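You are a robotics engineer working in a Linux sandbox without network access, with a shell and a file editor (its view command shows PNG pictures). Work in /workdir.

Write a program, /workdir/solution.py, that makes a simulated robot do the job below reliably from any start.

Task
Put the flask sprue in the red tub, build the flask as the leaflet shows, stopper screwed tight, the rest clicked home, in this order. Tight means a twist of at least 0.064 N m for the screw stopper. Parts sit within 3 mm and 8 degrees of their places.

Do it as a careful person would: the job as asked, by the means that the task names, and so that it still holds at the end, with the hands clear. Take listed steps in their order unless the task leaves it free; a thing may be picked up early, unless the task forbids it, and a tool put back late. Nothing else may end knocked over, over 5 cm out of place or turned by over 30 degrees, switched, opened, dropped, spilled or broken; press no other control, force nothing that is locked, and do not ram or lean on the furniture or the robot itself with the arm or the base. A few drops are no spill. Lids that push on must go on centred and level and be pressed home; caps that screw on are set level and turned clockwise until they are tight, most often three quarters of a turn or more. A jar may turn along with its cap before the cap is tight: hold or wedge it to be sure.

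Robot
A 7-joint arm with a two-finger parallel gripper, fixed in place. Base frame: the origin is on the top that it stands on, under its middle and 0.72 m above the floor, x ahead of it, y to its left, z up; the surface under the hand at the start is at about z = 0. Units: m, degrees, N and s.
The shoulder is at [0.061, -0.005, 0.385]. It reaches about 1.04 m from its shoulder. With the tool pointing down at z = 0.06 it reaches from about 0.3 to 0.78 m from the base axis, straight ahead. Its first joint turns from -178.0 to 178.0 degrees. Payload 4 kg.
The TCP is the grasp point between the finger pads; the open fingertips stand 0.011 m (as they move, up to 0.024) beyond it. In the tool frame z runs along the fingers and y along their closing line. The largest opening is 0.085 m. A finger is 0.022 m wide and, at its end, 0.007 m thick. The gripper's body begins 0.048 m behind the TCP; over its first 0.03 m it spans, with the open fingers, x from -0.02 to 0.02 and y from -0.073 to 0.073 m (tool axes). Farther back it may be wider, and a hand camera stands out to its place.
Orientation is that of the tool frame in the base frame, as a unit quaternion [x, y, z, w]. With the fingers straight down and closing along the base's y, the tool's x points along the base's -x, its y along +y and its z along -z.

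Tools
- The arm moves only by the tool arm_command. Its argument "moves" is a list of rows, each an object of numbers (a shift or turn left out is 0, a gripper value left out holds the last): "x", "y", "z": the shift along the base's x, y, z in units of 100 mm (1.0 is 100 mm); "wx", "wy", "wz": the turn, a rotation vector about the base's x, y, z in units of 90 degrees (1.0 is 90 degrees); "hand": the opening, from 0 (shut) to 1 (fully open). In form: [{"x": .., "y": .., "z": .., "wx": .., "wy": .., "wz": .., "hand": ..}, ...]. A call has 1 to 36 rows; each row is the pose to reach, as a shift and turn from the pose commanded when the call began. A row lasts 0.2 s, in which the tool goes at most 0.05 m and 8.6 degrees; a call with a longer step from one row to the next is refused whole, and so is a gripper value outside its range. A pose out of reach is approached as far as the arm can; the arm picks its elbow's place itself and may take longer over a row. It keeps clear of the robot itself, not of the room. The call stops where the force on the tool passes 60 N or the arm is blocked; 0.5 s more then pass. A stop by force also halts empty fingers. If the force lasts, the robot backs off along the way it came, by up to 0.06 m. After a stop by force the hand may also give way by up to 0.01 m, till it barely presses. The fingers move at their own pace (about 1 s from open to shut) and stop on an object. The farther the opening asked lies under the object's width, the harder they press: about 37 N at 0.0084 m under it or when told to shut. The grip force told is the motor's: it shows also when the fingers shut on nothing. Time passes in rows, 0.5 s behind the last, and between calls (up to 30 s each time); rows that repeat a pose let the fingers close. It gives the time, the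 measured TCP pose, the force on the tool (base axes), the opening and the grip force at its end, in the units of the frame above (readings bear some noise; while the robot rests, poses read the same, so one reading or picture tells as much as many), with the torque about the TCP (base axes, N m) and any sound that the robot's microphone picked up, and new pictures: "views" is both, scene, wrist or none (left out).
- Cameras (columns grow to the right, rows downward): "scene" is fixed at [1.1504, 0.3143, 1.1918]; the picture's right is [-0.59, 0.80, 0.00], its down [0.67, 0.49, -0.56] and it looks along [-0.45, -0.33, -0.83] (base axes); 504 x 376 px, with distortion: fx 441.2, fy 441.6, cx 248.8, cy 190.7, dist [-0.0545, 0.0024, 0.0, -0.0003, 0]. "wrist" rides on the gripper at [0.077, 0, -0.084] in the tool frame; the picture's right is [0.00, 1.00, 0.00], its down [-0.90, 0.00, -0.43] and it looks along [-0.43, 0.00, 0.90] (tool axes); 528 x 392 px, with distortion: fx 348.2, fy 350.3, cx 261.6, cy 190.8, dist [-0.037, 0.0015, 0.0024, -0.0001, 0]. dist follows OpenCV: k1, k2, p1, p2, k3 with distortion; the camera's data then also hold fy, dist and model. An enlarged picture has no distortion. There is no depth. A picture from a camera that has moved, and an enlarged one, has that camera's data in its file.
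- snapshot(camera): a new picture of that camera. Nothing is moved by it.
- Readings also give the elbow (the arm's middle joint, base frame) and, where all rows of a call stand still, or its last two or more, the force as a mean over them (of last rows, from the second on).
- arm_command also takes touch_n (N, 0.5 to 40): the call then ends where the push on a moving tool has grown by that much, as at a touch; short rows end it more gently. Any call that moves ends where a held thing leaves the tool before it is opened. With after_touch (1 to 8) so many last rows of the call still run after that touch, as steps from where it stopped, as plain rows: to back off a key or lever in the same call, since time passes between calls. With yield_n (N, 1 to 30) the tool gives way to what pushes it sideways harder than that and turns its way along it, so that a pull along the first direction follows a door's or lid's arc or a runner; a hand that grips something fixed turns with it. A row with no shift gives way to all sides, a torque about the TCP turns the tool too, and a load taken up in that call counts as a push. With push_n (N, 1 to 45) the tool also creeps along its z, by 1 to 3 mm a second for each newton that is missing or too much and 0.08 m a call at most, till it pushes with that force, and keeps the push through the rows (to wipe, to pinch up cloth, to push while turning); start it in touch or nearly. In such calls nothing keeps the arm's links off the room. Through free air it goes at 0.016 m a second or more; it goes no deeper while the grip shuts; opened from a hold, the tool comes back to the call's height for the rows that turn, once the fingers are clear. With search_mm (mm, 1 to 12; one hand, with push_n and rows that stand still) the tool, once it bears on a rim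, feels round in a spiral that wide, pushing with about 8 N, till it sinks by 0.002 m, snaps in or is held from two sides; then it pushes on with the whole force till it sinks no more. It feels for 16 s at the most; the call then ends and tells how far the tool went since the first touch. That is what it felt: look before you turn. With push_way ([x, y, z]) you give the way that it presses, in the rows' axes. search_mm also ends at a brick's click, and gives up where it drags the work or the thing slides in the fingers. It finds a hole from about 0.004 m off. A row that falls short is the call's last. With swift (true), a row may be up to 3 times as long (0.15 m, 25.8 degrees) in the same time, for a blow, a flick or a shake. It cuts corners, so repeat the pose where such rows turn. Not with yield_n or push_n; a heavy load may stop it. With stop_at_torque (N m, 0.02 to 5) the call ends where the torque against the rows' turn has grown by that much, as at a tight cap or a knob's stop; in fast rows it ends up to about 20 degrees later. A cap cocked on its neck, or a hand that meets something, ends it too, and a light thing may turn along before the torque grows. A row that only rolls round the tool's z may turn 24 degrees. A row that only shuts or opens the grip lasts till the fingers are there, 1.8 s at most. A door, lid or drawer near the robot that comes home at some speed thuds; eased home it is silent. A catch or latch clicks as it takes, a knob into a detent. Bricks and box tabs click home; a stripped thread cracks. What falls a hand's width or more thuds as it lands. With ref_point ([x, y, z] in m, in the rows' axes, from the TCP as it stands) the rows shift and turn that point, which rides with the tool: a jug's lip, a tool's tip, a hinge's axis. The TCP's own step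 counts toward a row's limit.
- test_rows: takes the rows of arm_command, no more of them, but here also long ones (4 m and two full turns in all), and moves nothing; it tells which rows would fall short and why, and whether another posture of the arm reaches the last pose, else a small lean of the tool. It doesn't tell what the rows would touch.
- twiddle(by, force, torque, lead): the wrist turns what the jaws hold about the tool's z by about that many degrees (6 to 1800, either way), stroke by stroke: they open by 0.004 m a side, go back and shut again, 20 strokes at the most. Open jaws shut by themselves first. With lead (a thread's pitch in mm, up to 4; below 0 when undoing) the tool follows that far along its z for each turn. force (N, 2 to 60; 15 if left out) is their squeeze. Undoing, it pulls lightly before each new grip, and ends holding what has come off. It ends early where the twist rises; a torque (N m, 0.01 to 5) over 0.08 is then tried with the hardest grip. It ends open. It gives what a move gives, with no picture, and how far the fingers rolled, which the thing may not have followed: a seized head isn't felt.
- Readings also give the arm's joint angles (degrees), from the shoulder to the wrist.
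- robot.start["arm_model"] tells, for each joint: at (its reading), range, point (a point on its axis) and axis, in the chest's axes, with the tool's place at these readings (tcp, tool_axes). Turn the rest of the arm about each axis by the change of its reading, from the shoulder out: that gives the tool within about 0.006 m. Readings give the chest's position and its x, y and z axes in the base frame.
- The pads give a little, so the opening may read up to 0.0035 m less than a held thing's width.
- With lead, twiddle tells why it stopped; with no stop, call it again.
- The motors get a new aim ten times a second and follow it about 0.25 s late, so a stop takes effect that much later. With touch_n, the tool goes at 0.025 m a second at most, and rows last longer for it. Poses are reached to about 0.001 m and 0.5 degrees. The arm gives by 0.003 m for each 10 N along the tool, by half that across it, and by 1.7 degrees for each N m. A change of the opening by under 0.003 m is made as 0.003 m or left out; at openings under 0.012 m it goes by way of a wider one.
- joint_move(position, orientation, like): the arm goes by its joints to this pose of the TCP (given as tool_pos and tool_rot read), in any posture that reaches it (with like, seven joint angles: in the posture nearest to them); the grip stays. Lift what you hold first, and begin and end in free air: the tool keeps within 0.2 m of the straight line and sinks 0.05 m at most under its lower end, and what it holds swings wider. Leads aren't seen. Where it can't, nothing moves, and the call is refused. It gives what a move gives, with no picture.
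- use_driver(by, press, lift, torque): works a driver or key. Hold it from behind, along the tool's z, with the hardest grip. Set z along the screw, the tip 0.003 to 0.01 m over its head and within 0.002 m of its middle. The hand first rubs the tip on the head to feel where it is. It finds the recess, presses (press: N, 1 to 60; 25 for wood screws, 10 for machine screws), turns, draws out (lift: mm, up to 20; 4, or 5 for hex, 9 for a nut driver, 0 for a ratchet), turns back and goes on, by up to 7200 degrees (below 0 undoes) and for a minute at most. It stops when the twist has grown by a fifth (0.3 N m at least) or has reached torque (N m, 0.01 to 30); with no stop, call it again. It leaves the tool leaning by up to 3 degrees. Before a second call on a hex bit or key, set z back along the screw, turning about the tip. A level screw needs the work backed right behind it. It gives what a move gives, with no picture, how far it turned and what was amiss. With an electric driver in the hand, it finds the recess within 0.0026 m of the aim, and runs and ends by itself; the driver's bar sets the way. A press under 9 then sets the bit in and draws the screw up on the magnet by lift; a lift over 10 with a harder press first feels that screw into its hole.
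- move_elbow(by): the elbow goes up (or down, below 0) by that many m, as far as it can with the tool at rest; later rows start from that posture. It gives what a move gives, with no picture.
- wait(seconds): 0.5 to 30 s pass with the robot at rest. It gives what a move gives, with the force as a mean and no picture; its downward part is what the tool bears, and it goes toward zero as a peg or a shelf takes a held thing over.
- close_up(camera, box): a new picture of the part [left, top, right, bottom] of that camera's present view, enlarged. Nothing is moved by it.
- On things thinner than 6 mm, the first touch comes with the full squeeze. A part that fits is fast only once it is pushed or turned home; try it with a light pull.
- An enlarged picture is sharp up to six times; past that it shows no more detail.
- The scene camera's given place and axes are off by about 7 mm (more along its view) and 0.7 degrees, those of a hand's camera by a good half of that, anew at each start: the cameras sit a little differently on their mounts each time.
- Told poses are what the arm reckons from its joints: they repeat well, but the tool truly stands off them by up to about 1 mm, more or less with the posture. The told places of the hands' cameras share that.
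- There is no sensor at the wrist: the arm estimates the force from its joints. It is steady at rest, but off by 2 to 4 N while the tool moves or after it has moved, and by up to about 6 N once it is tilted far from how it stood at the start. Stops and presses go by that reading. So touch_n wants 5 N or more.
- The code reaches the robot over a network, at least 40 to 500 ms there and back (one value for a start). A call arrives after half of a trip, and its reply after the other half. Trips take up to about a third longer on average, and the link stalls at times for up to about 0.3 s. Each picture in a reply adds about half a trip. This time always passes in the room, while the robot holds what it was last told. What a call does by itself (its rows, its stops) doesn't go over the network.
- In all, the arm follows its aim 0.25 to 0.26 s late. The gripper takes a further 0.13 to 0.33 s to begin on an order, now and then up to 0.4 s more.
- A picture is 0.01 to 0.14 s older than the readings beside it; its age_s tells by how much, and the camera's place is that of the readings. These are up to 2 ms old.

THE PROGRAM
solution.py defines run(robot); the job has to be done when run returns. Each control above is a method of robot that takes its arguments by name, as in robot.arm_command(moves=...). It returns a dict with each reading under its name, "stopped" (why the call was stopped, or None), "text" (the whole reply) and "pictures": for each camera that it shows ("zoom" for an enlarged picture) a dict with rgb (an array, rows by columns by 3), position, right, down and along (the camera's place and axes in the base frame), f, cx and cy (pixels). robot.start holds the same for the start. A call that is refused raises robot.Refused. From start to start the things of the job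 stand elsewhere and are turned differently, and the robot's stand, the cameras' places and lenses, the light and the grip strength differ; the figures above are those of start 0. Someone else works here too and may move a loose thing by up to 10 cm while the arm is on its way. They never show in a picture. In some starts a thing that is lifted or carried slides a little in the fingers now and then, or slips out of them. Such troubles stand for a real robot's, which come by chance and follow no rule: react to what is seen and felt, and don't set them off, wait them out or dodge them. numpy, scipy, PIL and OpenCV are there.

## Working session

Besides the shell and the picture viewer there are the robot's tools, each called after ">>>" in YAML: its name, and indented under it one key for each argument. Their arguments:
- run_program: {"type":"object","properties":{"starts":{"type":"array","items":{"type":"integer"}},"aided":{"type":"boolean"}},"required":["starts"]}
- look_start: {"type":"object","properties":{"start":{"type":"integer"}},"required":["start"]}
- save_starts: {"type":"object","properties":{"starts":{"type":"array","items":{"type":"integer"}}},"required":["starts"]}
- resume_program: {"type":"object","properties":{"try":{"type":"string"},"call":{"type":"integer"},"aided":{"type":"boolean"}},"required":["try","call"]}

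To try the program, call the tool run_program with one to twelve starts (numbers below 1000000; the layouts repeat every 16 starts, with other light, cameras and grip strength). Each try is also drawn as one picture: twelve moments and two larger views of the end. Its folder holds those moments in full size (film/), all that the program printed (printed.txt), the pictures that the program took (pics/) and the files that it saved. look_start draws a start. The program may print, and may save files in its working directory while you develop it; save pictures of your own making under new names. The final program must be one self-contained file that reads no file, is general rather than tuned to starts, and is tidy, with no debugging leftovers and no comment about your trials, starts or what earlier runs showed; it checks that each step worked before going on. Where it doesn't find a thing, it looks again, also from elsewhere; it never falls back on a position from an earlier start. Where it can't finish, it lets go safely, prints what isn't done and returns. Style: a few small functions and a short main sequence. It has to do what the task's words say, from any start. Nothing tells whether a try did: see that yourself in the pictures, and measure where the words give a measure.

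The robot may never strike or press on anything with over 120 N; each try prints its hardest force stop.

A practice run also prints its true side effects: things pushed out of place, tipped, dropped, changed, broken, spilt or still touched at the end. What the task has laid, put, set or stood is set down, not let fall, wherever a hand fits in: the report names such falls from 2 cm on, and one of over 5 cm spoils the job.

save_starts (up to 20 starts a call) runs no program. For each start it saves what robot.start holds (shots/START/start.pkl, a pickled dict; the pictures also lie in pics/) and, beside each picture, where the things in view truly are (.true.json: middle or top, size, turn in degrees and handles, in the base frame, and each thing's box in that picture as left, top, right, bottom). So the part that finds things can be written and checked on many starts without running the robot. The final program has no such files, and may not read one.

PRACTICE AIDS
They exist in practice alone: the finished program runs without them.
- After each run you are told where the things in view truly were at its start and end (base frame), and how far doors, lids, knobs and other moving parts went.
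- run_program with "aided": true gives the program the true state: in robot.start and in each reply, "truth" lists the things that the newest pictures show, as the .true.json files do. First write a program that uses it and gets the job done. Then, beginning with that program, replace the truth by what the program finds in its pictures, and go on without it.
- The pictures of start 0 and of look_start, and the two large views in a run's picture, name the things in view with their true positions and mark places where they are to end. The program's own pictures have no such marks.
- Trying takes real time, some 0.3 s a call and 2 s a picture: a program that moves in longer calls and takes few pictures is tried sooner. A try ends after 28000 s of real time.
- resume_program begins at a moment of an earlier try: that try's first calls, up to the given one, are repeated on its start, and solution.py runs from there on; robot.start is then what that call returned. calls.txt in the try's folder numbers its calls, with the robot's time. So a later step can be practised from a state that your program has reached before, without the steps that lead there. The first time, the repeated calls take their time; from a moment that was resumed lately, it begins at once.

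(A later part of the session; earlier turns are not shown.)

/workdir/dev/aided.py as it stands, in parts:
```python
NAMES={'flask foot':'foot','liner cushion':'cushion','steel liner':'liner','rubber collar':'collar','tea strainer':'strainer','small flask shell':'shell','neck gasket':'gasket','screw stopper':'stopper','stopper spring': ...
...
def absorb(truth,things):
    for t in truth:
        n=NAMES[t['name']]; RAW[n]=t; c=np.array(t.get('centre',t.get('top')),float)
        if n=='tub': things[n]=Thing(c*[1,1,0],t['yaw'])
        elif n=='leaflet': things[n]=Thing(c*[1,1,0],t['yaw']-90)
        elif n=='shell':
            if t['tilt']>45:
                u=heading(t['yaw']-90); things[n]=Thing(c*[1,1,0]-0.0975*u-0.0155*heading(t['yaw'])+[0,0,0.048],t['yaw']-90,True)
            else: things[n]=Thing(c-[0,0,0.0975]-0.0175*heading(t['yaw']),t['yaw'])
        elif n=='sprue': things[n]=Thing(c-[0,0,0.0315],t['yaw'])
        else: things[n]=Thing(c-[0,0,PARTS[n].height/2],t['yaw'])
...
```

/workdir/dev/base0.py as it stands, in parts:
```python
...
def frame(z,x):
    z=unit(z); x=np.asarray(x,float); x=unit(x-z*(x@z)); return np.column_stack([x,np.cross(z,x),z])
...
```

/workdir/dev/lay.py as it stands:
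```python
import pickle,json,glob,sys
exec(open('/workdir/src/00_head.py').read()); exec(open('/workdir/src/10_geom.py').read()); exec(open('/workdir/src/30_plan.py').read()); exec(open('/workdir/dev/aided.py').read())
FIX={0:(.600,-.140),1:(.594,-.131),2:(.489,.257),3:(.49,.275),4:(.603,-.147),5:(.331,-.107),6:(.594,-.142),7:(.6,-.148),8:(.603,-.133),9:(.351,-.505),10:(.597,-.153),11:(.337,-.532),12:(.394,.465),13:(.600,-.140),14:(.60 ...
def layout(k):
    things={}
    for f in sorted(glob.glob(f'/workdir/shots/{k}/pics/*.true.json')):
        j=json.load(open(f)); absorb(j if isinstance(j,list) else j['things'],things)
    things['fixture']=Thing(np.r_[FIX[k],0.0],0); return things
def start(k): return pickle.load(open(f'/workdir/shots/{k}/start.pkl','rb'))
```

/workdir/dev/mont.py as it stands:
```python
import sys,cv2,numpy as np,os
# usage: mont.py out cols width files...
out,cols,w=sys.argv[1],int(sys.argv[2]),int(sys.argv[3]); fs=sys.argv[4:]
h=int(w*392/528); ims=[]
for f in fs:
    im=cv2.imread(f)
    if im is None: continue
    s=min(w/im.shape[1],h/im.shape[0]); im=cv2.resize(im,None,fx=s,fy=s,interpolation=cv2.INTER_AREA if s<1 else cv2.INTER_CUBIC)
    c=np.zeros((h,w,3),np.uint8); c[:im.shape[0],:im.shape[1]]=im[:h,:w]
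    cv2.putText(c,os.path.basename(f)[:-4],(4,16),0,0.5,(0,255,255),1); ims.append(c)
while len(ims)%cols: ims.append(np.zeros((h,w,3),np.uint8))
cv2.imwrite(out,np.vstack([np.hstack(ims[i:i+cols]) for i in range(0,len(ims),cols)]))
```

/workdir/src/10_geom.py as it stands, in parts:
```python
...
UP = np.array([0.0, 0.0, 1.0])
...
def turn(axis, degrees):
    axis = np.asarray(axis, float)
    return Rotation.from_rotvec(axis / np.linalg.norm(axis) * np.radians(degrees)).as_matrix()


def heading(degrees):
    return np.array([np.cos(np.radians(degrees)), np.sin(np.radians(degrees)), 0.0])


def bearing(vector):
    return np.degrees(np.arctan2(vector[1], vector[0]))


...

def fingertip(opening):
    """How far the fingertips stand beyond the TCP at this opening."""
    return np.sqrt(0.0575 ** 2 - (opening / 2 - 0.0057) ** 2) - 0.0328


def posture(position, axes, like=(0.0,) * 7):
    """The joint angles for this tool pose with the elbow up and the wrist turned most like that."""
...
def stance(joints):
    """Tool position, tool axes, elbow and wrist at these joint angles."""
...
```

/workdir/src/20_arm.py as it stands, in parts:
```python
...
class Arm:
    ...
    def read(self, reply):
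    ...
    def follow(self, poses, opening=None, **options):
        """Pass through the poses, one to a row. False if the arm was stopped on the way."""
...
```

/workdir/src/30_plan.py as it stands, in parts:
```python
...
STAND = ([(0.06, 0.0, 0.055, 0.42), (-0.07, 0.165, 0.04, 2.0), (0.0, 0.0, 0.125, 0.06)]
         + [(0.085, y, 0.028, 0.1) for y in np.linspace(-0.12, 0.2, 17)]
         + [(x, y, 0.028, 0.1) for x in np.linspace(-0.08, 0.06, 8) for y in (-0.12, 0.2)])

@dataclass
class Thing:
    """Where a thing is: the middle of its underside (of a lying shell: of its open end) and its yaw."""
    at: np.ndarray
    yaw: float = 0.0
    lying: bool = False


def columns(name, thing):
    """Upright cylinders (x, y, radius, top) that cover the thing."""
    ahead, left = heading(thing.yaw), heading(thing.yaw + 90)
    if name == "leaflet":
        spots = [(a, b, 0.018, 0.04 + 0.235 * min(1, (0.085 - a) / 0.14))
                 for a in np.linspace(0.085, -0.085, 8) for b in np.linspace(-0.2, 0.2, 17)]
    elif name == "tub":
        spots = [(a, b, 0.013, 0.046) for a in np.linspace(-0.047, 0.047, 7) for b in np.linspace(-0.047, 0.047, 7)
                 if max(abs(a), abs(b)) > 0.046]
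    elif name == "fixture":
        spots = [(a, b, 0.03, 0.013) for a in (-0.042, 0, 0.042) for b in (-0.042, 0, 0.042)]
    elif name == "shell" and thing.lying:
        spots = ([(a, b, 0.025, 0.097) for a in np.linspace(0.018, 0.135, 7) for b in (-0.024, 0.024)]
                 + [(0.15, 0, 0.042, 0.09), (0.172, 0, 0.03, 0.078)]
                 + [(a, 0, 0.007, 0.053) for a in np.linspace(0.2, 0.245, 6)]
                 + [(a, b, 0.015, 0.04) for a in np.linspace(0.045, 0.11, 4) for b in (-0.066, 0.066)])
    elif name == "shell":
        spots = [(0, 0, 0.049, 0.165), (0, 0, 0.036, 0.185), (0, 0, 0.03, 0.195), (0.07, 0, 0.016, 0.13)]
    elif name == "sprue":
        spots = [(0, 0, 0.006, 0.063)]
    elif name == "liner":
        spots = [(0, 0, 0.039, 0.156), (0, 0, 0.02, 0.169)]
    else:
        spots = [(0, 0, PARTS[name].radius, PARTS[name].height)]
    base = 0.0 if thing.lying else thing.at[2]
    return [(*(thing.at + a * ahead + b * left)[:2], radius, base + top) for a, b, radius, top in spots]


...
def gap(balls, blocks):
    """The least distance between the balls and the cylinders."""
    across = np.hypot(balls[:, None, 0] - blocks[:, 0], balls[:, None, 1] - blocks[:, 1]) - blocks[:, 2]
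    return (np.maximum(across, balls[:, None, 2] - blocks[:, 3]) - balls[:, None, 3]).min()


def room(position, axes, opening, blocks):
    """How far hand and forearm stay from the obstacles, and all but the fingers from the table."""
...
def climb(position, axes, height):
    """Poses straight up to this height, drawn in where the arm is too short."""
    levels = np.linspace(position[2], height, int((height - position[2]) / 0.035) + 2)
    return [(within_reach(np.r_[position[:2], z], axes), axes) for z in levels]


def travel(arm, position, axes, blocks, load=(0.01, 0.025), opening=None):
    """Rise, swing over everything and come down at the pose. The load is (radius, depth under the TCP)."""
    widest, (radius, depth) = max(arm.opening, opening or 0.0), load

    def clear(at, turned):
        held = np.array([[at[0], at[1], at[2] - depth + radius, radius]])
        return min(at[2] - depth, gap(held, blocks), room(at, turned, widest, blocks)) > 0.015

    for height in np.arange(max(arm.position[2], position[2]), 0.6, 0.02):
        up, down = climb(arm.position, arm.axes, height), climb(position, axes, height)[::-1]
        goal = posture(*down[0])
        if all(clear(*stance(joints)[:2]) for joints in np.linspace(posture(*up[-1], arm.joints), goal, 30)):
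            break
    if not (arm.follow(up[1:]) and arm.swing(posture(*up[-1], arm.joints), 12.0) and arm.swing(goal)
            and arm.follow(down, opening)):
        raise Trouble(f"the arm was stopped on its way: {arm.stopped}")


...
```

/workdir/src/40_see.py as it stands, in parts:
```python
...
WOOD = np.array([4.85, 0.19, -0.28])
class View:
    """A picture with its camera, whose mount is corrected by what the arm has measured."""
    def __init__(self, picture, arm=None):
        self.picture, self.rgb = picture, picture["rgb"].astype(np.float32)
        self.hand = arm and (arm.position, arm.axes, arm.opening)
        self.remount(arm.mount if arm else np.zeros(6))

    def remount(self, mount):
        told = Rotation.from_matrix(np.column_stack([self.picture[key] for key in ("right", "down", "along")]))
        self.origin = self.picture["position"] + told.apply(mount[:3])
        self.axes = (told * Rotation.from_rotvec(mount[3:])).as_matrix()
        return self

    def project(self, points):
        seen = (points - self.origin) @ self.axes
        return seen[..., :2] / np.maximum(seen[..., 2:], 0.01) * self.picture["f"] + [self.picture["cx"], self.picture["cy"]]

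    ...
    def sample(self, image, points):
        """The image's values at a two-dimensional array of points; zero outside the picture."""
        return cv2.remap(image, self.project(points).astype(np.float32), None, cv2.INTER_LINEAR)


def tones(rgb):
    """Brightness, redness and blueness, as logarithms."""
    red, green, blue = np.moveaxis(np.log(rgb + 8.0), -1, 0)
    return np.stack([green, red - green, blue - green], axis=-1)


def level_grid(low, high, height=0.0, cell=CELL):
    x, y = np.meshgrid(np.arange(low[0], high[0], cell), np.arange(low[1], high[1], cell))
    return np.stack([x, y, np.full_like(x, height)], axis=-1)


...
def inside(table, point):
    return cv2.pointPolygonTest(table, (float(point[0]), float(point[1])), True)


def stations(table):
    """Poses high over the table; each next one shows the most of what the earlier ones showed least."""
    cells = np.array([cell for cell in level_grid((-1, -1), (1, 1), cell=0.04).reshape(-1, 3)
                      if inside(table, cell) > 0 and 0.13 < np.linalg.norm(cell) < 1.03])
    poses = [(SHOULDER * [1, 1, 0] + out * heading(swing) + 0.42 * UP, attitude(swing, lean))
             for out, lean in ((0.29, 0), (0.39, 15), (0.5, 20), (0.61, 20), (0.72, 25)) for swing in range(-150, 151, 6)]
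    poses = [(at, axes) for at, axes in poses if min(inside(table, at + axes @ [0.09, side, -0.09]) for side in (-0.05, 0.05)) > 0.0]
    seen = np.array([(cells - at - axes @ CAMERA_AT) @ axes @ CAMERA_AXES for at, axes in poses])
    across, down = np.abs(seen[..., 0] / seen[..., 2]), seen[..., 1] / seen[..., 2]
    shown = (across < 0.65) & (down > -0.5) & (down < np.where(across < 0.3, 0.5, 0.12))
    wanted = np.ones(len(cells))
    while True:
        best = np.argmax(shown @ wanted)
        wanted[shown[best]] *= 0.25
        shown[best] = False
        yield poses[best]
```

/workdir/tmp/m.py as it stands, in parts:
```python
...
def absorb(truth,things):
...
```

View /workdir/tmp/a.png

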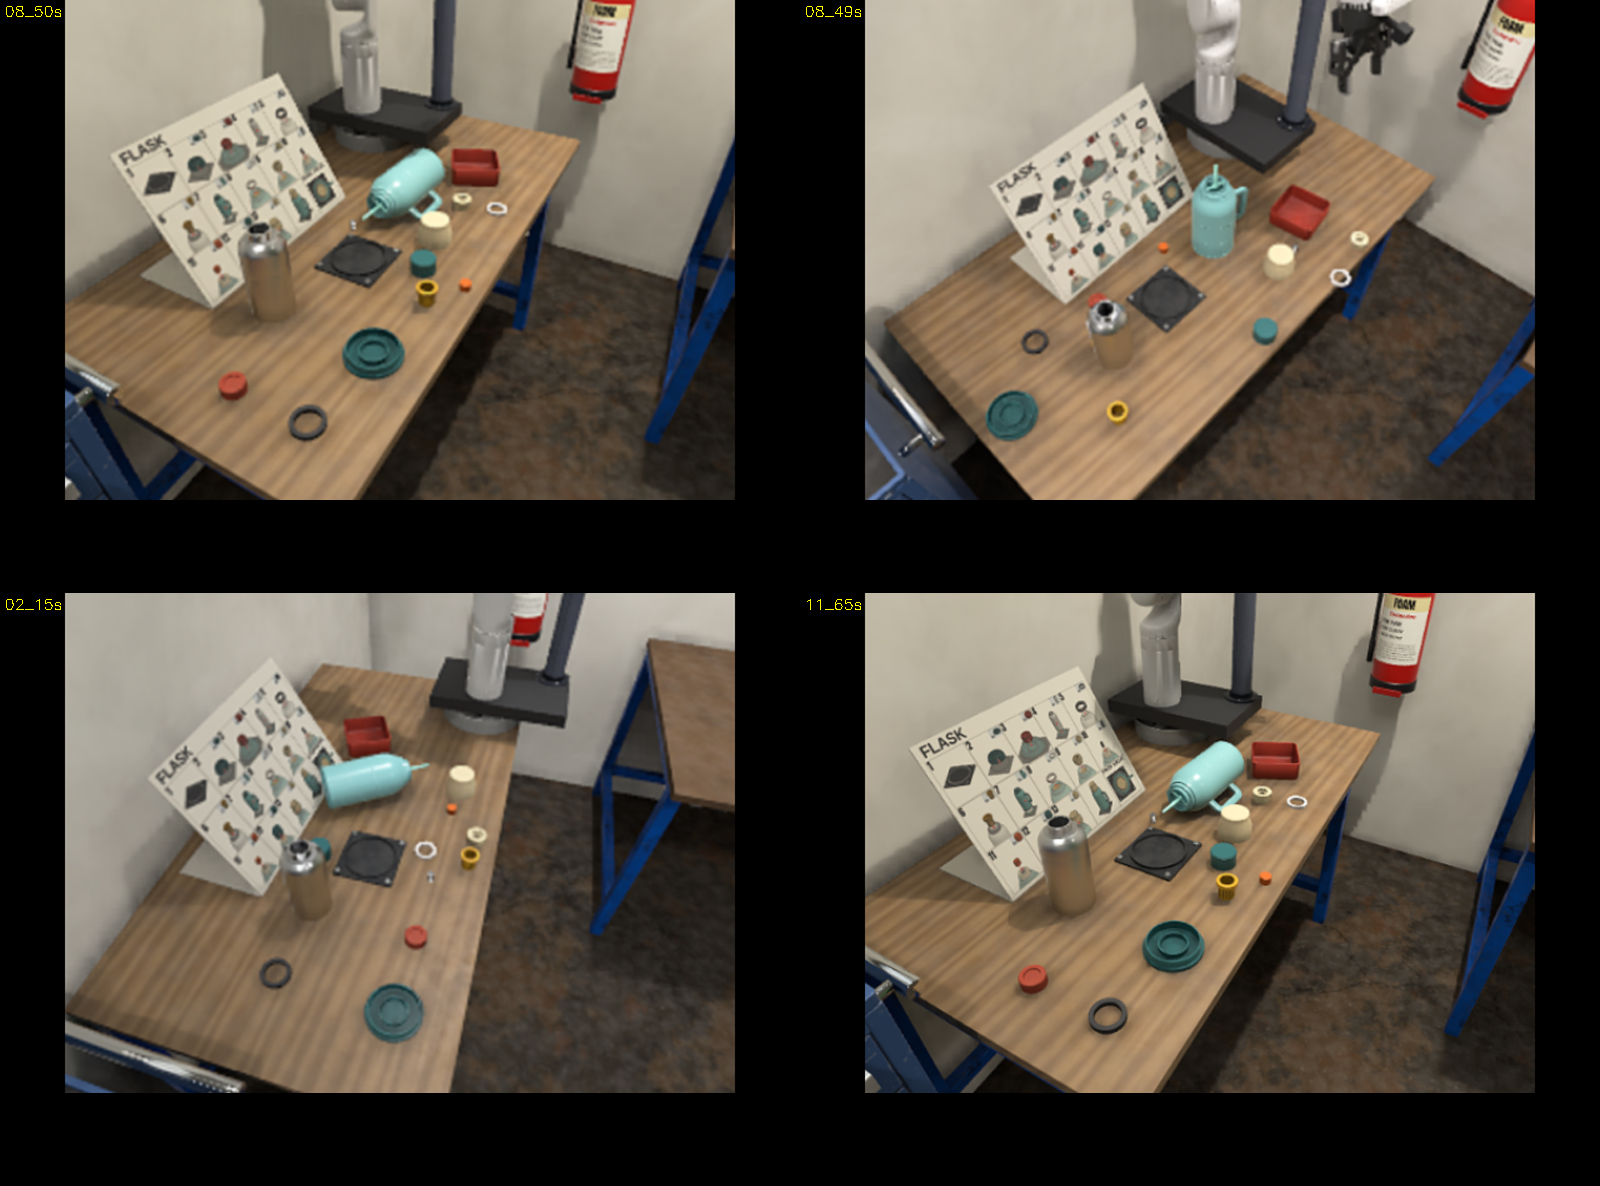

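```bash
cd /workdir; python - <<'E'
s=open('src/40_see.py').read()
s=s.replace("    poses = [(at, axes) for at, axes in poses if min(","    poses = [(at, axes) for at, axes in poses if room(at, axes, 0.085, np.array(STAND)) > 0.035\n             and min(")
open('src/40_see.py','w').write(s)
s=open('src/30_plan.py').read()
i=s.index("    def clear(at, turned)"); j=s.index("    if not (arm.follow(up[1:])")
s=s[:i]+'''    def clearance(at, turned):
        held = np.array([[at[0], at[1], at[2] - depth + radius, radius]])
        return min(at[2] - depth, gap(held, blocks), room(at, turned, widest, blocks), 0.015)

    best = -np.inf
    for height in max(arm.position[2], position[2]) + np.arange(0.0, 0.5, 0.02):
        ways = climb(arm.position, arm.axes, height), climb(position, axes, height)[::-1]
        path = np.linspace(posture(*ways[0][-1], arm.joints), posture(*ways[1][0]), 24)
        least = min(clearance(*stance(joints)[:2]) for joints in path)
        if least > best + 0.002:
            best, (up, down), goal = least, ways, path[-1]
        if best > 0.0125:
            break
'''+s[j:]
open('src/30_plan.py','w').write(s)
E
cat >> dev/lay.py <<'E'
class FakeArm:
    def __init__(s,hand,mount=np.zeros(6)): s.position,s.axes,s.opening=hand; s.mount=mount
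def surveys():
    for f in sorted(glob.glob('/workdir/runs/*/survey.pkl')):
        d=pickle.load(open(f,'rb')); k=int(f.split('start')[1].split('/')[0]); th={}; absorb(list(d['raw'].values()),th); th['fixture']=Thing(np.r_[FIX[k%16],0.0],0)
        yield k,[View(p,FakeArm(h)) for p,h in d['views']],d['table'],th
E
cat > tmp/t.py <<'E'
exec(open('/workdir/dev/lay.py').read()); exec(open('/workdir/src/40_see.py').read())
FACE={'foot':(0.008,0.04,.012),'cushion':(0,0.016,.02),'liner':(0.02,0.03,.155),'collar':(.0215,.025,.01),'strainer':(.0145,.0175,.037),'gasket':(.018,.0205,.008),'stopper':(.0135,.019,.025),'spring':(0,.005,.02),'button':(0,.008,.016),'inner cup':(0,.019,.03),'cup':(0,.023,.052),'fixture':(0,.05,.006),'tub':(0,.04,.02),'shell':(0,.02,.05),'leaflet':(0,.1,.13)}
S={n:[] for n in FACE}; S['wood']=[]
for k,views,table,th in surveys():
    W=[]
    for v in views:
        t=tones(v.rgb); m=(np.abs(t-WOOD)<[0.7,.15,.15]).all(2); w=np.median(t[m],axis=0); W.append(w); t=t-w
        g=level_grid((-.2,-.8),(1,.8),0,0.01); uv=v.project(g); ok=np.array([[inside(table,c)>0.03 for c in r] for r in g[::3,::3]]); uv=uv[::3,::3][ok]; uv=uv[(uv>5).all(1)&(uv<[520,230]).all(1)].astype(int); x=t[uv[:,1],uv[:,0]]; S['wood']+=list(x[(np.abs(x[:,1:])<0.12).all(1)])
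        for n,(r0,r1,z) in FACE.items():
            c=th[n].at*[1,1,0]+z*UP
            if n=='shell': c=c+0.08*heading(th[n].yaw)*th[n].lying+UP*0.12*(not th[n].lying)
            uv=v.project(c)
            if not(20<uv[0]<508 and 20<uv[1]<230): continue
            a=np.random.rand(1,200)*6.28; r=r0+np.random.rand(1,200)*(r1-r0); best=None
            for dx in np.arange(-.008,.0081,.002):
              for dy in np.arange(-.008,.0081,.002):
                x=v.sample(t,c+np.stack([r*np.cos(a)+dx,r*np.sin(a)+dy,0*a],-1))[0]; sc=np.minimum(np.linalg.norm(x*[0.4,1,1],axis=1),0.35).mean()
                if best is None or sc>best[0]: best=(sc,x)
            S[n].append(np.median(best[1],axis=0))
    print(k,np.round(np.array(W)[:,0],2),np.round(np.mean(W,0)[1:],2),np.round(np.std(W,0)[1:],3))
for n,x in S.items():
    x=np.array(x); print('%-10s'%n,len(x),*[np.percentile(x[:,i],[3,15,50,85,97]).round(2) for i in range(3)])
E
python tmp/t.py
```

```text
16 [4.88 4.94 4.91 4.95 5.   5.03 4.92 5.02] [ 0.13 -0.22] [0.006 0.011]
17 [4.93 4.98 4.93 4.98 4.89 4.93 4.87 4.94] [ 0.19 -0.22] [0.003 0.005]
20 [4.96 4.93 4.97 5.04 5.04 5.01 4.96 4.91] [ 0.2  -0.23] [0.038 0.028]
21 [5.02 4.99 5.   5.07 5.1  5.03 5.07 5.12] [ 0.15 -0.24] [0.004 0.007]
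22 [4.85 4.89 4.84 4.92 4.98 5.   4.98 4.96] [ 0.18 -0.26] [0.006 0.01 ]
23 [4.86 4.82 4.85 4.92 5.04 5.   4.84 4.8 ] [ 0.19 -0.24] [0.009 0.012]
24 [5.   4.88 4.96 4.84 4.91 5.01 4.74 4.75] [ 0.2  -0.25] [0.006 0.008]
25 [4.95 4.91 4.96 4.93 4.96 4.85 4.93 4.8 ] [ 0.2  -0.21] [0.003 0.005]
26 [4.89 4.67 4.81 4.84 4.78 4.84 4.67 4.75] [ 0.13 -0.17] [0.003 0.006]
27 [4.89 4.98 4.95 5.02 4.9  4.88 4.85 4.84] [ 0.17 -0.24] [0.004 0.006]
28 [5.   5.01 4.95 4.9  4.89 4.84 4.88 4.8 ] [ 0.14 -0.23] [0.008 0.017]
29 [5.06 4.87 4.95 4.85 4.93 4.89 4.91 4.88] [ 0.15 -0.18] [0.002 0.003]
foot       32 [-0.29 -0.24 -0.13  0.    0.14] [-0.53 -0.5  -0.42 -0.36 -0.32] [0.19 0.19 0.21 0.22 0.23]
cushion    35 [-0.38 -0.33 -0.26 -0.18 -0.13] [0.42 0.45 0.48 0.5  0.52] [0.01 0.02 0.03 0.05 0.06]
liner      31 [-0.24  0.01  0.45  0.6   0.74] [-0.22 -0.18 -0.17 -0.15 -0.14] [0.18 0.19 0.21 0.23 0.24]
collar     36 [-1.24 -0.8  -0.47 -0.39 -0.34] [-0.14 -0.14 -0.13 -0.09 -0.02] [0.08 0.13 0.17 0.19 0.2 ]
strainer   37 [-0.38 -0.2   0.37  0.47  0.56] [-0.09 -0.02  0.02  0.08  0.12] [-0.66 -0.55 -0.39 -0.33 -0.26]
gasket     30 [0.5  0.52 0.61 0.65 0.7 ] [-0.23 -0.19 -0.15 -0.14 -0.14] [0.17 0.18 0.21 0.23 0.25]
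stopper    32 [-0.33  0.47  0.61  0.68  0.75] [-0.22 -0.18 -0.15 -0.11 -0.08] [-0.02  0.03  0.09  0.2   0.23]
spring     31 [-1.04 -0.9  -0.41 -0.11  0.35] [-0.18 -0.16 -0.15 -0.12 -0.09] [0.09 0.17 0.2  0.22 0.23]
button     27 [-0.31 -0.15  0.14  0.28  0.43] [0.08 0.16 0.26 0.33 0.38] [-0.39 -0.25 -0.14 -0.07  0.01]
inner cup  24 [-0.2  -0.02  0.12  0.46  0.6 ] [-0.69 -0.55 -0.49 -0.29 -0.2 ] [0.19 0.2  0.22 0.24 0.24]
cup        13 [0.48 0.6  0.67 0.72 0.73] [-0.19 -0.18 -0.17 -0.15 -0.15] [0.17 0.18 0.21 0.24 0.24]
fixture    50 [-0.63 -0.48 -0.38 -0.28 -0.16] [-0.17 -0.17 -0.16 -0.15 -0.14] [0.17 0.18 0.2  0.22 0.23]
tub        10 [-0.62 -0.48 -0.32 -0.15 -0.07] [0.31 0.38 0.47 0.52 0.55] [0.1  0.11 0.14 0.16 0.16]
shell      28 [-1.09 -0.34  0.53  0.6   0.63] [-0.52 -0.48 -0.46 -0.41 -0.37] [0.09 0.14 0.2  0.22 0.23]
leaflet    14 [-0.07  0.02  0.17  0.38  0.42] [-0.14 -0.13 -0.13 -0.11 -0.04] [0.04 0.09 0.11 0.12 0.13]
wood       11662 [-0.56 -0.23  0.05  0.21  0.34] [-0.08 -0.03  0.    0.02  0.04] [-0.08 -0.04 -0.    0.04  0.09]
```

```bash
cd /workdir; cat dev/prof.py | head -40; ls runs/010_start0/*.pkl | xargs -n1 basename | tr '\n' ' '; python dev/mont.py tmp/a.png 5 380 $(ls runs/010_start0/*.png | grep -v -e film -e cal | awk 'NR%3==1' | head -15)
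```

```text
import sys; sys.path.insert(0,'dev')
from cal0 import *
import json
from scipy.ndimage import map_coordinates
from scipy.optimize import minimize
c=np.load('tmp/c0.npy')[5:]
T={t['name']:t for t in json.load(open('shots/0/pics/000_scene.true.json'))['things']}
def grads(p,s=1.0):
    g=cv2.GaussianBlur(np.sqrt(p['rgb'].astype(np.float32)),(0,0),s); return cv2.Sobel(g,-1,1,0)/8,cv2.Sobel(g,-1,0,1)/8
A=np.linspace(0,2*np.pi,96,endpoint=False)
def sc(p,G,x,y,r,z):
    X=np.column_stack([x+r*np.cos(A),y+r*np.sin(A),np.full(len(A),z)]); uv=proj(p,c,X).astype(np.float32)
    t=np.roll(uv,-1,0)-np.roll(uv,1,0); t/=np.linalg.norm(t,axis=1)[:,None]+1e-9
    gx=cv2.remap(G[0],uv[None],None,cv2.INTER_LINEAR)[0]; gy=cv2.remap(G[1],uv[None],None,cv2.INTER_LINEAR)[0]
    s=np.linalg.norm(gx*t[:,1:]-gy*t[:,:1],axis=1); return np.mean(s/(s+0.3))
if __name__=='__main__':
  for n,r0 in (('flask foot',.0435),('liner cushion',.012),('steel liner',.016),('rubber collar',.027),('tea strainer',.013),('stopper spring',.0065),('inner cup',.0235),('neck gasket',.022),('screw stopper',.012),('pouring button',.01),('flask cup',.026)):
    t=T[n]; H=t['size'][2]; R=t['size'][0]/2; out=[]
    for k in (0,1):
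        p=pickle.load(open(d+n.replace(' ','_')+f'{k}.pkl','rb')); G=grads(p,1.5)
        best=max((sc(p,G,t['centre'][0]+dx,t['centre'][1]+dy,r0+dr,H),dx,dy,dr) for dx in np.arange(-.003,.0031,.0005) for dy in np.arange(-.003,.0031,.0005) for dr in (-.001,-.0005,0,.0005,.001))
        G=grads(p,0.8)
        s=minimize(lambda v:-sc(p,G,t['centre'][0]+v[0]/1e3,t['centre'][1]+v[1]/1e3,r0+v[2]/1e3,H),np.array(best[1:])*1e3,method='Nelder-Mead',options=dict(initial_simplex=np.array(best[1:])*1e3+np.r_[np.zeros((1,3)),np.eye(3)*.2]))
        x,y=np.array(t['centre'][:2])+s.x[:2]/1e3
        rs=np.arange(0.002,R+0.002,0.0002); zs=np.arange(max(-0.002,H-0.055),H+0.0021,0.00025)
        M=np.array([[sc(p,G,x,y,r,z) for r in rs] for z in zs])
        from scipy.ndimage import maximum_filter
        pk=np.argwhere((M==maximum_filter(M,(7,5)))); pk=sorted(pk,key=lambda q:-M[tuple(q)])[:(6 if k==0 else 11)]
        print(n,k,s.x[:2].round(1),'r',round(r0*1e3+s.x[2],2),' '.join('(%.1f,%.1f:%d)'%(rs[j]*1e3,zs[i]*1e3,M[i,j]*100) for i,j in pk))
cal0.pkl cal1.pkl cal2.pkl cal3.pkl cal4.pkl cal5.pkl cal6.pkl flask_cup0.pkl flask_cup1.pkl flask_foot0.pkl flask_foot1.pkl inner_cup0.pkl inner_cup1.pkl liner_cushion0.pkl liner_cushion1.pkl neck_gasket0.pkl neck_gasket1.pkl pouring_button0.pkl pouring_button1.pkl rubber_collar0.pkl rubber_collar1.pkl screw_stopper0.pkl screw_stopper1.pkl small_flask_shell0.pkl small_flask_shell1.pkl steel_liner0.pkl steel_liner1.pkl stopper_spring0.pkl stopper_spring1.pkl tea_strainer0.pkl tea_strainer1.pkl 
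```

View /workdir/tmp/a.png

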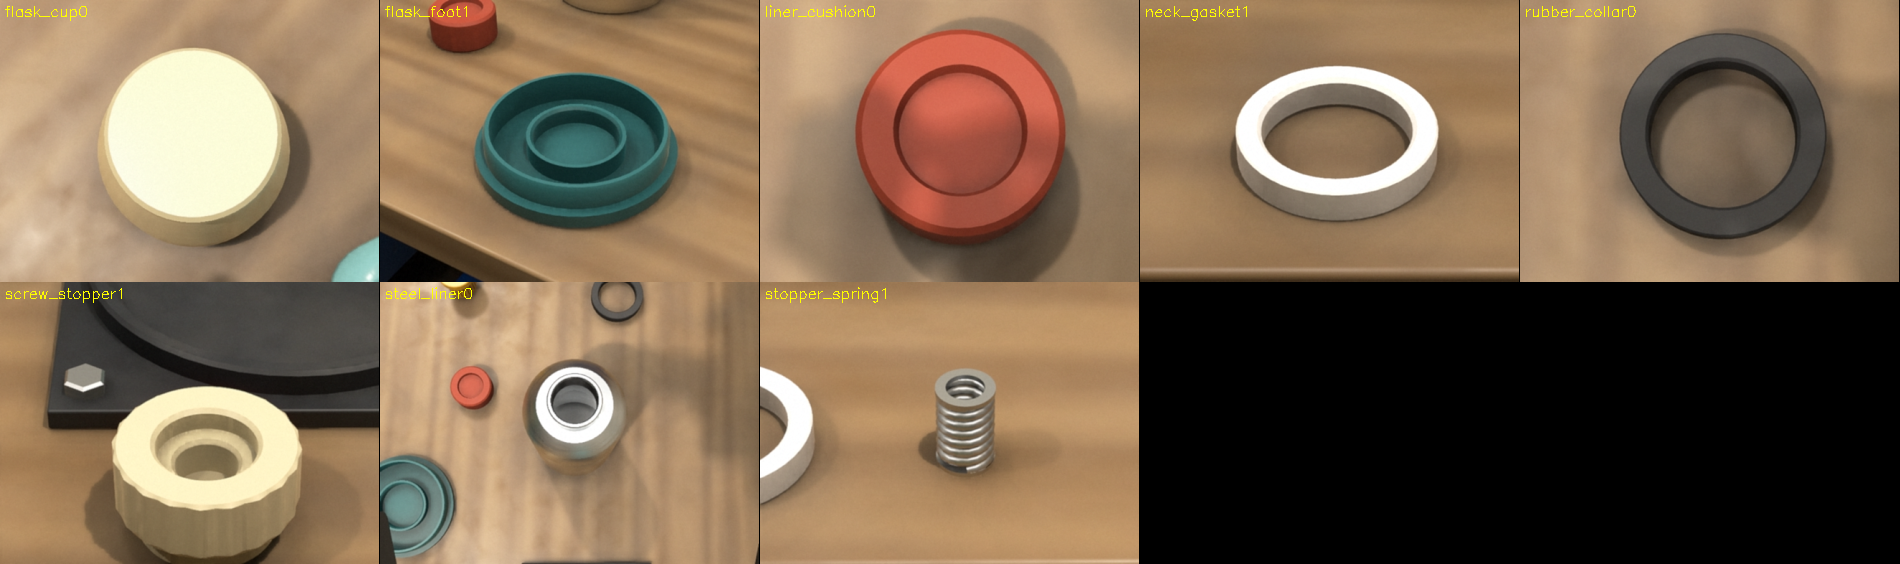

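```bash
cd /workdir; cat > src/00_head.py <<'E'
"""Take the sprue out of the flask's shell, put it in the tub and build the flask on its fixture."""
import itertools
import re
from dataclasses import dataclass

import cv2
import numpy as np
from scipy.optimize import least_squares
from scipy.spatial.transform import Rotation


class Trouble(Exception):
    """A step did not work."""


# ---------------------------------------------------------------- the parts

# Ranges of brightness, redness and blueness, counted from those of the table.
COLOURS = {
    "wood": [(-0.9, 0.45), (-0.07, 0.08), (-0.11, 0.08)],
    "red": [(-0.9, 0.2), (0.33, 0.8), (-0.06, 0.25)],
    "orange": [(-0.6, 0.6), (0.12, 0.5), (-0.5, -0.02)],
    "yellow": [(-0.7, 0.8), (-0.15, 0.14), (-0.9, -0.22)],
    "teal": [(-1.0, 0.55), (-0.9, -0.27), (0.1, 0.35)],
    "mint": [(-0.1, 0.9), (-0.7, -0.27), (0.1, 0.35)],
    "white": [(0.3, 1.2), (-0.25, -0.08), (-0.02, 0.3)],
    "paper": [(-0.5, 0.8), (-0.22, -0.09), (0.04, 0.25)],
    "black": [(-2.5, -0.15), (-0.24, -0.08), (0.1, 0.3)],
    "steel": [(-2.5, 1.2), (-0.25, -0.1), (0.12, 0.3)],
}


@dataclass
class Part:
    """A turned part. Its section is in mm; entry and seat count from the table, all else from its underside."""
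    colour: str
    section: list
    width: float            # across the place where it is gripped
    tip: float              # height of the fingertips in that grip
    entry: float            # where it first meets the flask
    seat: float             # where it is home
    aside: float = 0.0      # from its axis to the grip, if it is taken by its wall
    snaps: bool = False

    def __post_init__(self):
        self.section = np.array(self.section) / 1000
        self.radius, self.height = self.section.max(axis=0)


PARTS = {
    "foot": Part("teal", [(0, 0), (49, 0), (49, 8), (43.2, 8), (43.2, 20), (41.4, 20), (41.4, 4), (24.2, 4),
                          (24.2, 14.2), (21.8, 14.2), (21.8, 4), (0, 4)], 0.0042, 0.010, 0.013, 0.006, aside=0.0422),
    "cushion": Part("red", [(0, 0), (20.5, 0), (20.5, 18.5), (19, 20), (13, 20), (12, 17), (0, 17)],
                    0.041, 0.012, 0.021, 0.010),
    "liner": Part("steel", [(0, 0), (39, 0), (39, 140), (27.2, 155.3), (19, 155.3), (19, 169), (16.2, 169), (14.8, 167.5),
                            (14.8, 100), (0, 100)], 0.038, 0.157, 0.031, 0.0225),
    "collar": Part("black", [(19.4, 0), (27, 0), (27, 10), (19.4, 10)], 0.0105, 0.004, 0.1915, 0.178, aside=0.0217),
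    "strainer": Part("yellow", [(0, 0), (14.4, 0), (14.4, 30), (19.1, 30), (19.1, 36), (18.2, 37), (13, 37), (13, 2), (0, 2)],
                     0.038, 0.029, 0.1915, 0.1615),
    "shell": Part("mint", [(45, 0), (48.5, 0), (48.5, 140), (34.7, 168), (34.7, 176), (31, 176), (31, 184), (25.7, 184),
                           (25.7, 195), (22.5, 195), (22.5, 185), (17, 185), (17, 180), (45, 138)],
                  0.0515, 0.185, 0.199, 0.014, snaps=True),
    "gasket": Part("white", [(16.4, 0), (22, 0), (22, 8), (16.4, 8)], 0.0092, 0.003, 0.209, 0.199, aside=0.0174, snaps=True),
    "stopper": Part("white", [(0, 0), (16, 0), (16, 11), (21, 11), (21, 25), (12.4, 25), (11.4, 24), (11.4, 20), (7, 20),
                              (7, 10), (0, 10)], 0.042, 0.015, 0.209, 0.2065),
    "spring": Part("steel", [(4.2, 0), (6.6, 0), (6.6, 20), (4.2, 20)], 0.013, 0.012, 0.226, 0.211),
    "button": Part("orange", [(0, 0), (11, 0), (11, 15), (10, 16), (0, 16)], 0.022, 0.007, 0.231, 0.220, snaps=True),
    "inner cup": Part("teal", [(0, 0), (25, 0), (25, 28.2), (23.2, 30), (0, 30)], 0.050, 0.012, 0.236, 0.209),
    "cup": Part("white", [(0, 0), (34.6, 0), (34.6, 22), (28.8, 38), (28.8, 50), (27.1, 52), (0, 52)],
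                0.069, 0.009, 0.239, 0.194, snaps=True),
}


E
python - <<'E'
s=open('src/30_plan.py').read()
i=s.index('@dataclass\nclass Thing'); j=s.index('def columns')
s=s[:i]+s[j:]
open('src/30_plan.py','w').write(s)
s=open('src/10_geom.py').read()
s=s.replace('def fingertip','''class Thing:
    """Where a thing is: the middle of its underside and its axes. Tilted by 90 degrees, its top points along its yaw."""

    def __init__(self, at, yaw=0.0, tilt=0.0, axes=None):
        self.at = np.array(at, float)
        self.axes = turn(UP, yaw) @ turn([0, 1, 0], tilt) if axes is None else axes
        self.yaw, self.lying = bearing(self.axes[:, 1]) - 90.0, abs(self.axes[2, 2]) < 0.7

    def point(self, height):
        return self.at + height * self.axes[:, 2]


def fingertip''')
open('src/10_geom.py','w').write(s)
s=open('dev/aided.py').read()
s=s.replace("t['yaw']-90,True)","t['yaw']-90,90)")
open('dev/aided.py','w').write(s)
s=open('src/40_see.py').read()
s=s.replace('''        self.hand = arm and (arm.position, arm.axes, arm.opening)
        self.remount(arm.mount if arm else np.zeros(6))
''','''        self.remount(arm.mount if arm else np.zeros(6))
        self.free = np.ones(self.rgb.shape[:2], np.float32)
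        for block in finger_blocks(arm.opening) if arm else ():
            corners = self.project(arm.position + block @ arm.axes.T)
            cv2.fillConvexPoly(self.free, cv2.convexHull(corners.astype(np.int32)), 0.0)
''')
s=s.replace('''def tones(rgb):''','''def finger_blocks(opening):
    """The corners, in the tool frame, of blocks that cover the pads and their links."""
    half, tip = opening / 2, fingertip(opening)
    pad = [(0.012, half - 0.001, half + 0.009, tip + 0.001), (0.012, half - 0.001, half + 0.0145, tip - 0.006),
           (0.012, half - 0.001, half + 0.0145, tip - 0.04)]
    link = [(0.014, half + 0.006, half + 0.02, tip - 0.018), (0.02, half, half + 0.036, tip - 0.042),
            (0.02, 0.0, half + 0.04, -0.05)]
    return [np.array([(x * deep, side * y, z) for deep, *ys, z in block for y in ys for x in (-1, 1)])
            for block in (pad, link) for side in (-1, 1)]


def tones(rgb):''')
s+='''# ---------------------------------------------------------------- fitting outlines

def outline(section, eye):
    """The visible creases and limbs of a turned part, as points and tangents in its own frame."""
    points, tangents = [], []
    for (r, z), (next_r, next_z) in zip(section, np.roll(section, -1, axis=0)):
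        for angle in np.linspace(0, 360, int(3000 * r), endpoint=False):
            points.append(r * heading(angle) + z * UP)
            tangents.append(heading(angle + 90))
        if min(r, next_r) > 0 and next_z > z:
            slope = (next_r - r) / (next_z - z)
            cosine = (r + slope * (eye[2] - z)) / (np.hypot(*eye[:2]) + 1e-6)
            for side in (-1, 1) if abs(cosine) < 1 else ():
                out = heading(bearing(eye) + side * np.degrees(np.arccos(cosine)))
                for up in np.arange(0.001, next_z - z, 0.002):
                    points.append((r + slope * up) * out + (z + up) * UP)
                    tangents.append(UP + slope * out)
    points, solid = np.array(points), np.zeros((1100, 300), np.uint8)
    solid = cv2.erode(cv2.fillPoly(solid, [np.int32(section * 5000 + [0, 5])], 1), np.ones((3, 3)))
    sight = (eye - points) / np.linalg.norm(eye - points, axis=1, keepdims=True)
    rays = points[:, None] + sight[:, None] * np.arange(0.0005, 0.1, 0.001)[:, None]
    places = np.stack([np.hypot(rays[..., 0], rays[..., 1]), rays[..., 2] + 0.001], axis=-1) * 5000
    seen = ~cv2.remap(solid, places.astype(np.float32), None, cv2.INTER_NEAREST).any(axis=1)
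    return points[seen], np.array(tangents)[seen]


def edge_scores(view, section, thing, twists, blur):
    """For each small twist (shift, turn) of the thing: how well its outline then lies on edges of the picture."""
    points, tangents = (local @ thing.axes.T for local in outline(section, (view.origin - thing.at) @ thing.axes))
    free = view.sample(view.free, (thing.at + points)[None])[0] > 0.99
    if free.sum() < 0.25 * len(free):
        return np.zeros(len(twists))
    points, tangents = points[free], tangents[free]
    along = view.project(thing.at + points + 1e-4 * tangents) - view.project(thing.at + points)
    u, v = (along / np.linalg.norm(along, axis=1, keepdims=True)).T
    smooth = cv2.GaussianBlur(tones(view.rgb), (0, 0), blur) * np.float32([0.3, 0.45, 0.45]) * blur
    right, down = cv2.Sobel(smooth, -1, 1, 0), cv2.Sobel(smooth, -1, 0, 1)
    tensor = np.dstack([(right * right).sum(2), (right * down).sum(2), (down * down).sum(2)])
    arms = points - thing.axes[:, 2] * section[:, 1].max() / 2
    moved = thing.at + points + twists[:, None, :3] + np.cross(twists[:, None, 3:], arms)
    contrast = np.sqrt(np.abs((view.sample(tensor, moved) * np.c_[v * v, -2 * u * v, u * u]).sum(axis=2)))
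    return (contrast / (contrast + 0.12)).mean(axis=1)


def fit(view, section, thing, freedoms):
    """The pose, within these twists either way, at which the outline fits best, and how well it stands out."""
    pixel = np.linalg.norm(view.origin - thing.point(section[:, 1].max())) / view.picture["f"]
    freedoms, worth = np.array(freedoms, float), None
    for steps, scale in ((7 if len(freedoms) < 3 else 4, 1.0), (3, 0.25), (2, 0.07), (2, 0.02)):
        twists = np.array(list(itertools.product(np.linspace(-scale, scale, 2 * steps + 1), repeat=len(freedoms)))) @ freedoms
        scores = edge_scores(view, section, thing, twists, max(1.0, 0.5 * np.abs(twists[:, :3]).max() / steps / pixel))
        best, middle = twists[np.argmax(scores - 1e-3 * np.linalg.norm(twists, axis=1))], section[:, 1].max() / 2
        axes = Rotation.from_rotvec(best[3:]).as_matrix() @ thing.axes
        thing = Thing(thing.point(middle) + best[:3] - middle * axes[:, 2], axes=axes)
    around = np.array([np.r_[size * heading(angle), 0, 0, 0] for size in (0.0, 0.004, 0.007) for angle in range(0, 360, 45)])
    scores = edge_scores(view, section, thing, around, max(1.0, 0.0003 / pixel))
    return thing, scores[0] - scores[8:].mean()


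def shifts(*vectors):
    return [np.r_[vector, 0, 0, 0] for vector in vectors]


def turns(*vectors):
    return [np.r_[0, 0, 0, vector] for vector in vectors]


'''
open('src/40_see.py','w').write(s)
E
cat >> dev/lay.py <<'E'
exec(open('/workdir/src/40_see.py').read())
def overlay(view,section,thing,scale=2,mask=True):
    im=cv2.resize(view.rgb[:,:,::-1].astype('u1'),None,fx=scale,fy=scale,interpolation=cv2.INTER_CUBIC)
    P=outline(section,(view.origin-thing.at)@thing.axes)[0]@thing.axes.T+thing.at
    for u,v in view.project(P): cv2.circle(im,(int(((u+.5)*scale-.5)*8),int(((v+.5)*scale-.5)*8)),8,(255,0,255),-1,cv2.LINE_AA,3)
    if mask:
        cs,_=cv2.findContours(cv2.resize((view.free<.5).astype('u1'),None,fx=scale,fy=scale),cv2.RETR_LIST,cv2.CHAIN_APPROX_SIMPLE); cv2.drawContours(im,cs,-1,(0,255,0),1)
    return im
def sheet(ims,cols,name='/workdir/tmp/a.png',w=None):
    w=w or 1900//cols; ims=[cv2.resize(i,(w,int(w*ims[0].shape[0]/ims[0].shape[1])),interpolation=cv2.INTER_AREA) for i in ims]; ims+=[ims[0]*0]*(-len(ims)%cols)
    cv2.imwrite(name,np.vstack([np.hstack(ims[i:i+cols]) for i in range(0,len(ims),cols)]))
E
cat > tmp/t.py <<'E'
exec(open('/workdir/dev/lay.py').read())
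import time
th=layout(0); mount=np.load('tmp/c0.npy')[5:]; ims=[]
for long,n in NAMES.items():
    if n not in PARTS: continue
    for k in (0,1):
        p=pickle.load(open(f'runs/010_start0/{long.replace(" ","_")}{k}.pkl','rb')); v=View(p,FakeArm(p['tool'],mount)); t0=time.time()
        fr=shifts([.005,0,0],[0,.005,0])+(turns([0,0,.05]) if th[n].lying else [])
        t,q=fit(v,PARTS[n].section,th[n],fr); print(n,k,((t.at-th[n].at)*1e3).round(2),round(q,2),round(time.time()-t0,2))
        if k==1 or n=='shell': ims.append(overlay(v,PARTS[n].section,t))
sheet(ims[:6],3); sheet(ims[6:],3,'tmp/b.png')
E
python tmp/t.py
```

```text
Traceback (most recent call last):
  File "/workdir/tmp/t.py", line 7, in <module>
    p=pickle.load(open(f'runs/010_start0/{long.replace(" ","_")}{k}.pkl','rb')); v=View(p,FakeArm(p['tool'],mount)); t0=time.time()
                                                                                                  ~^^^^^^^^
KeyError: 'tool'
```

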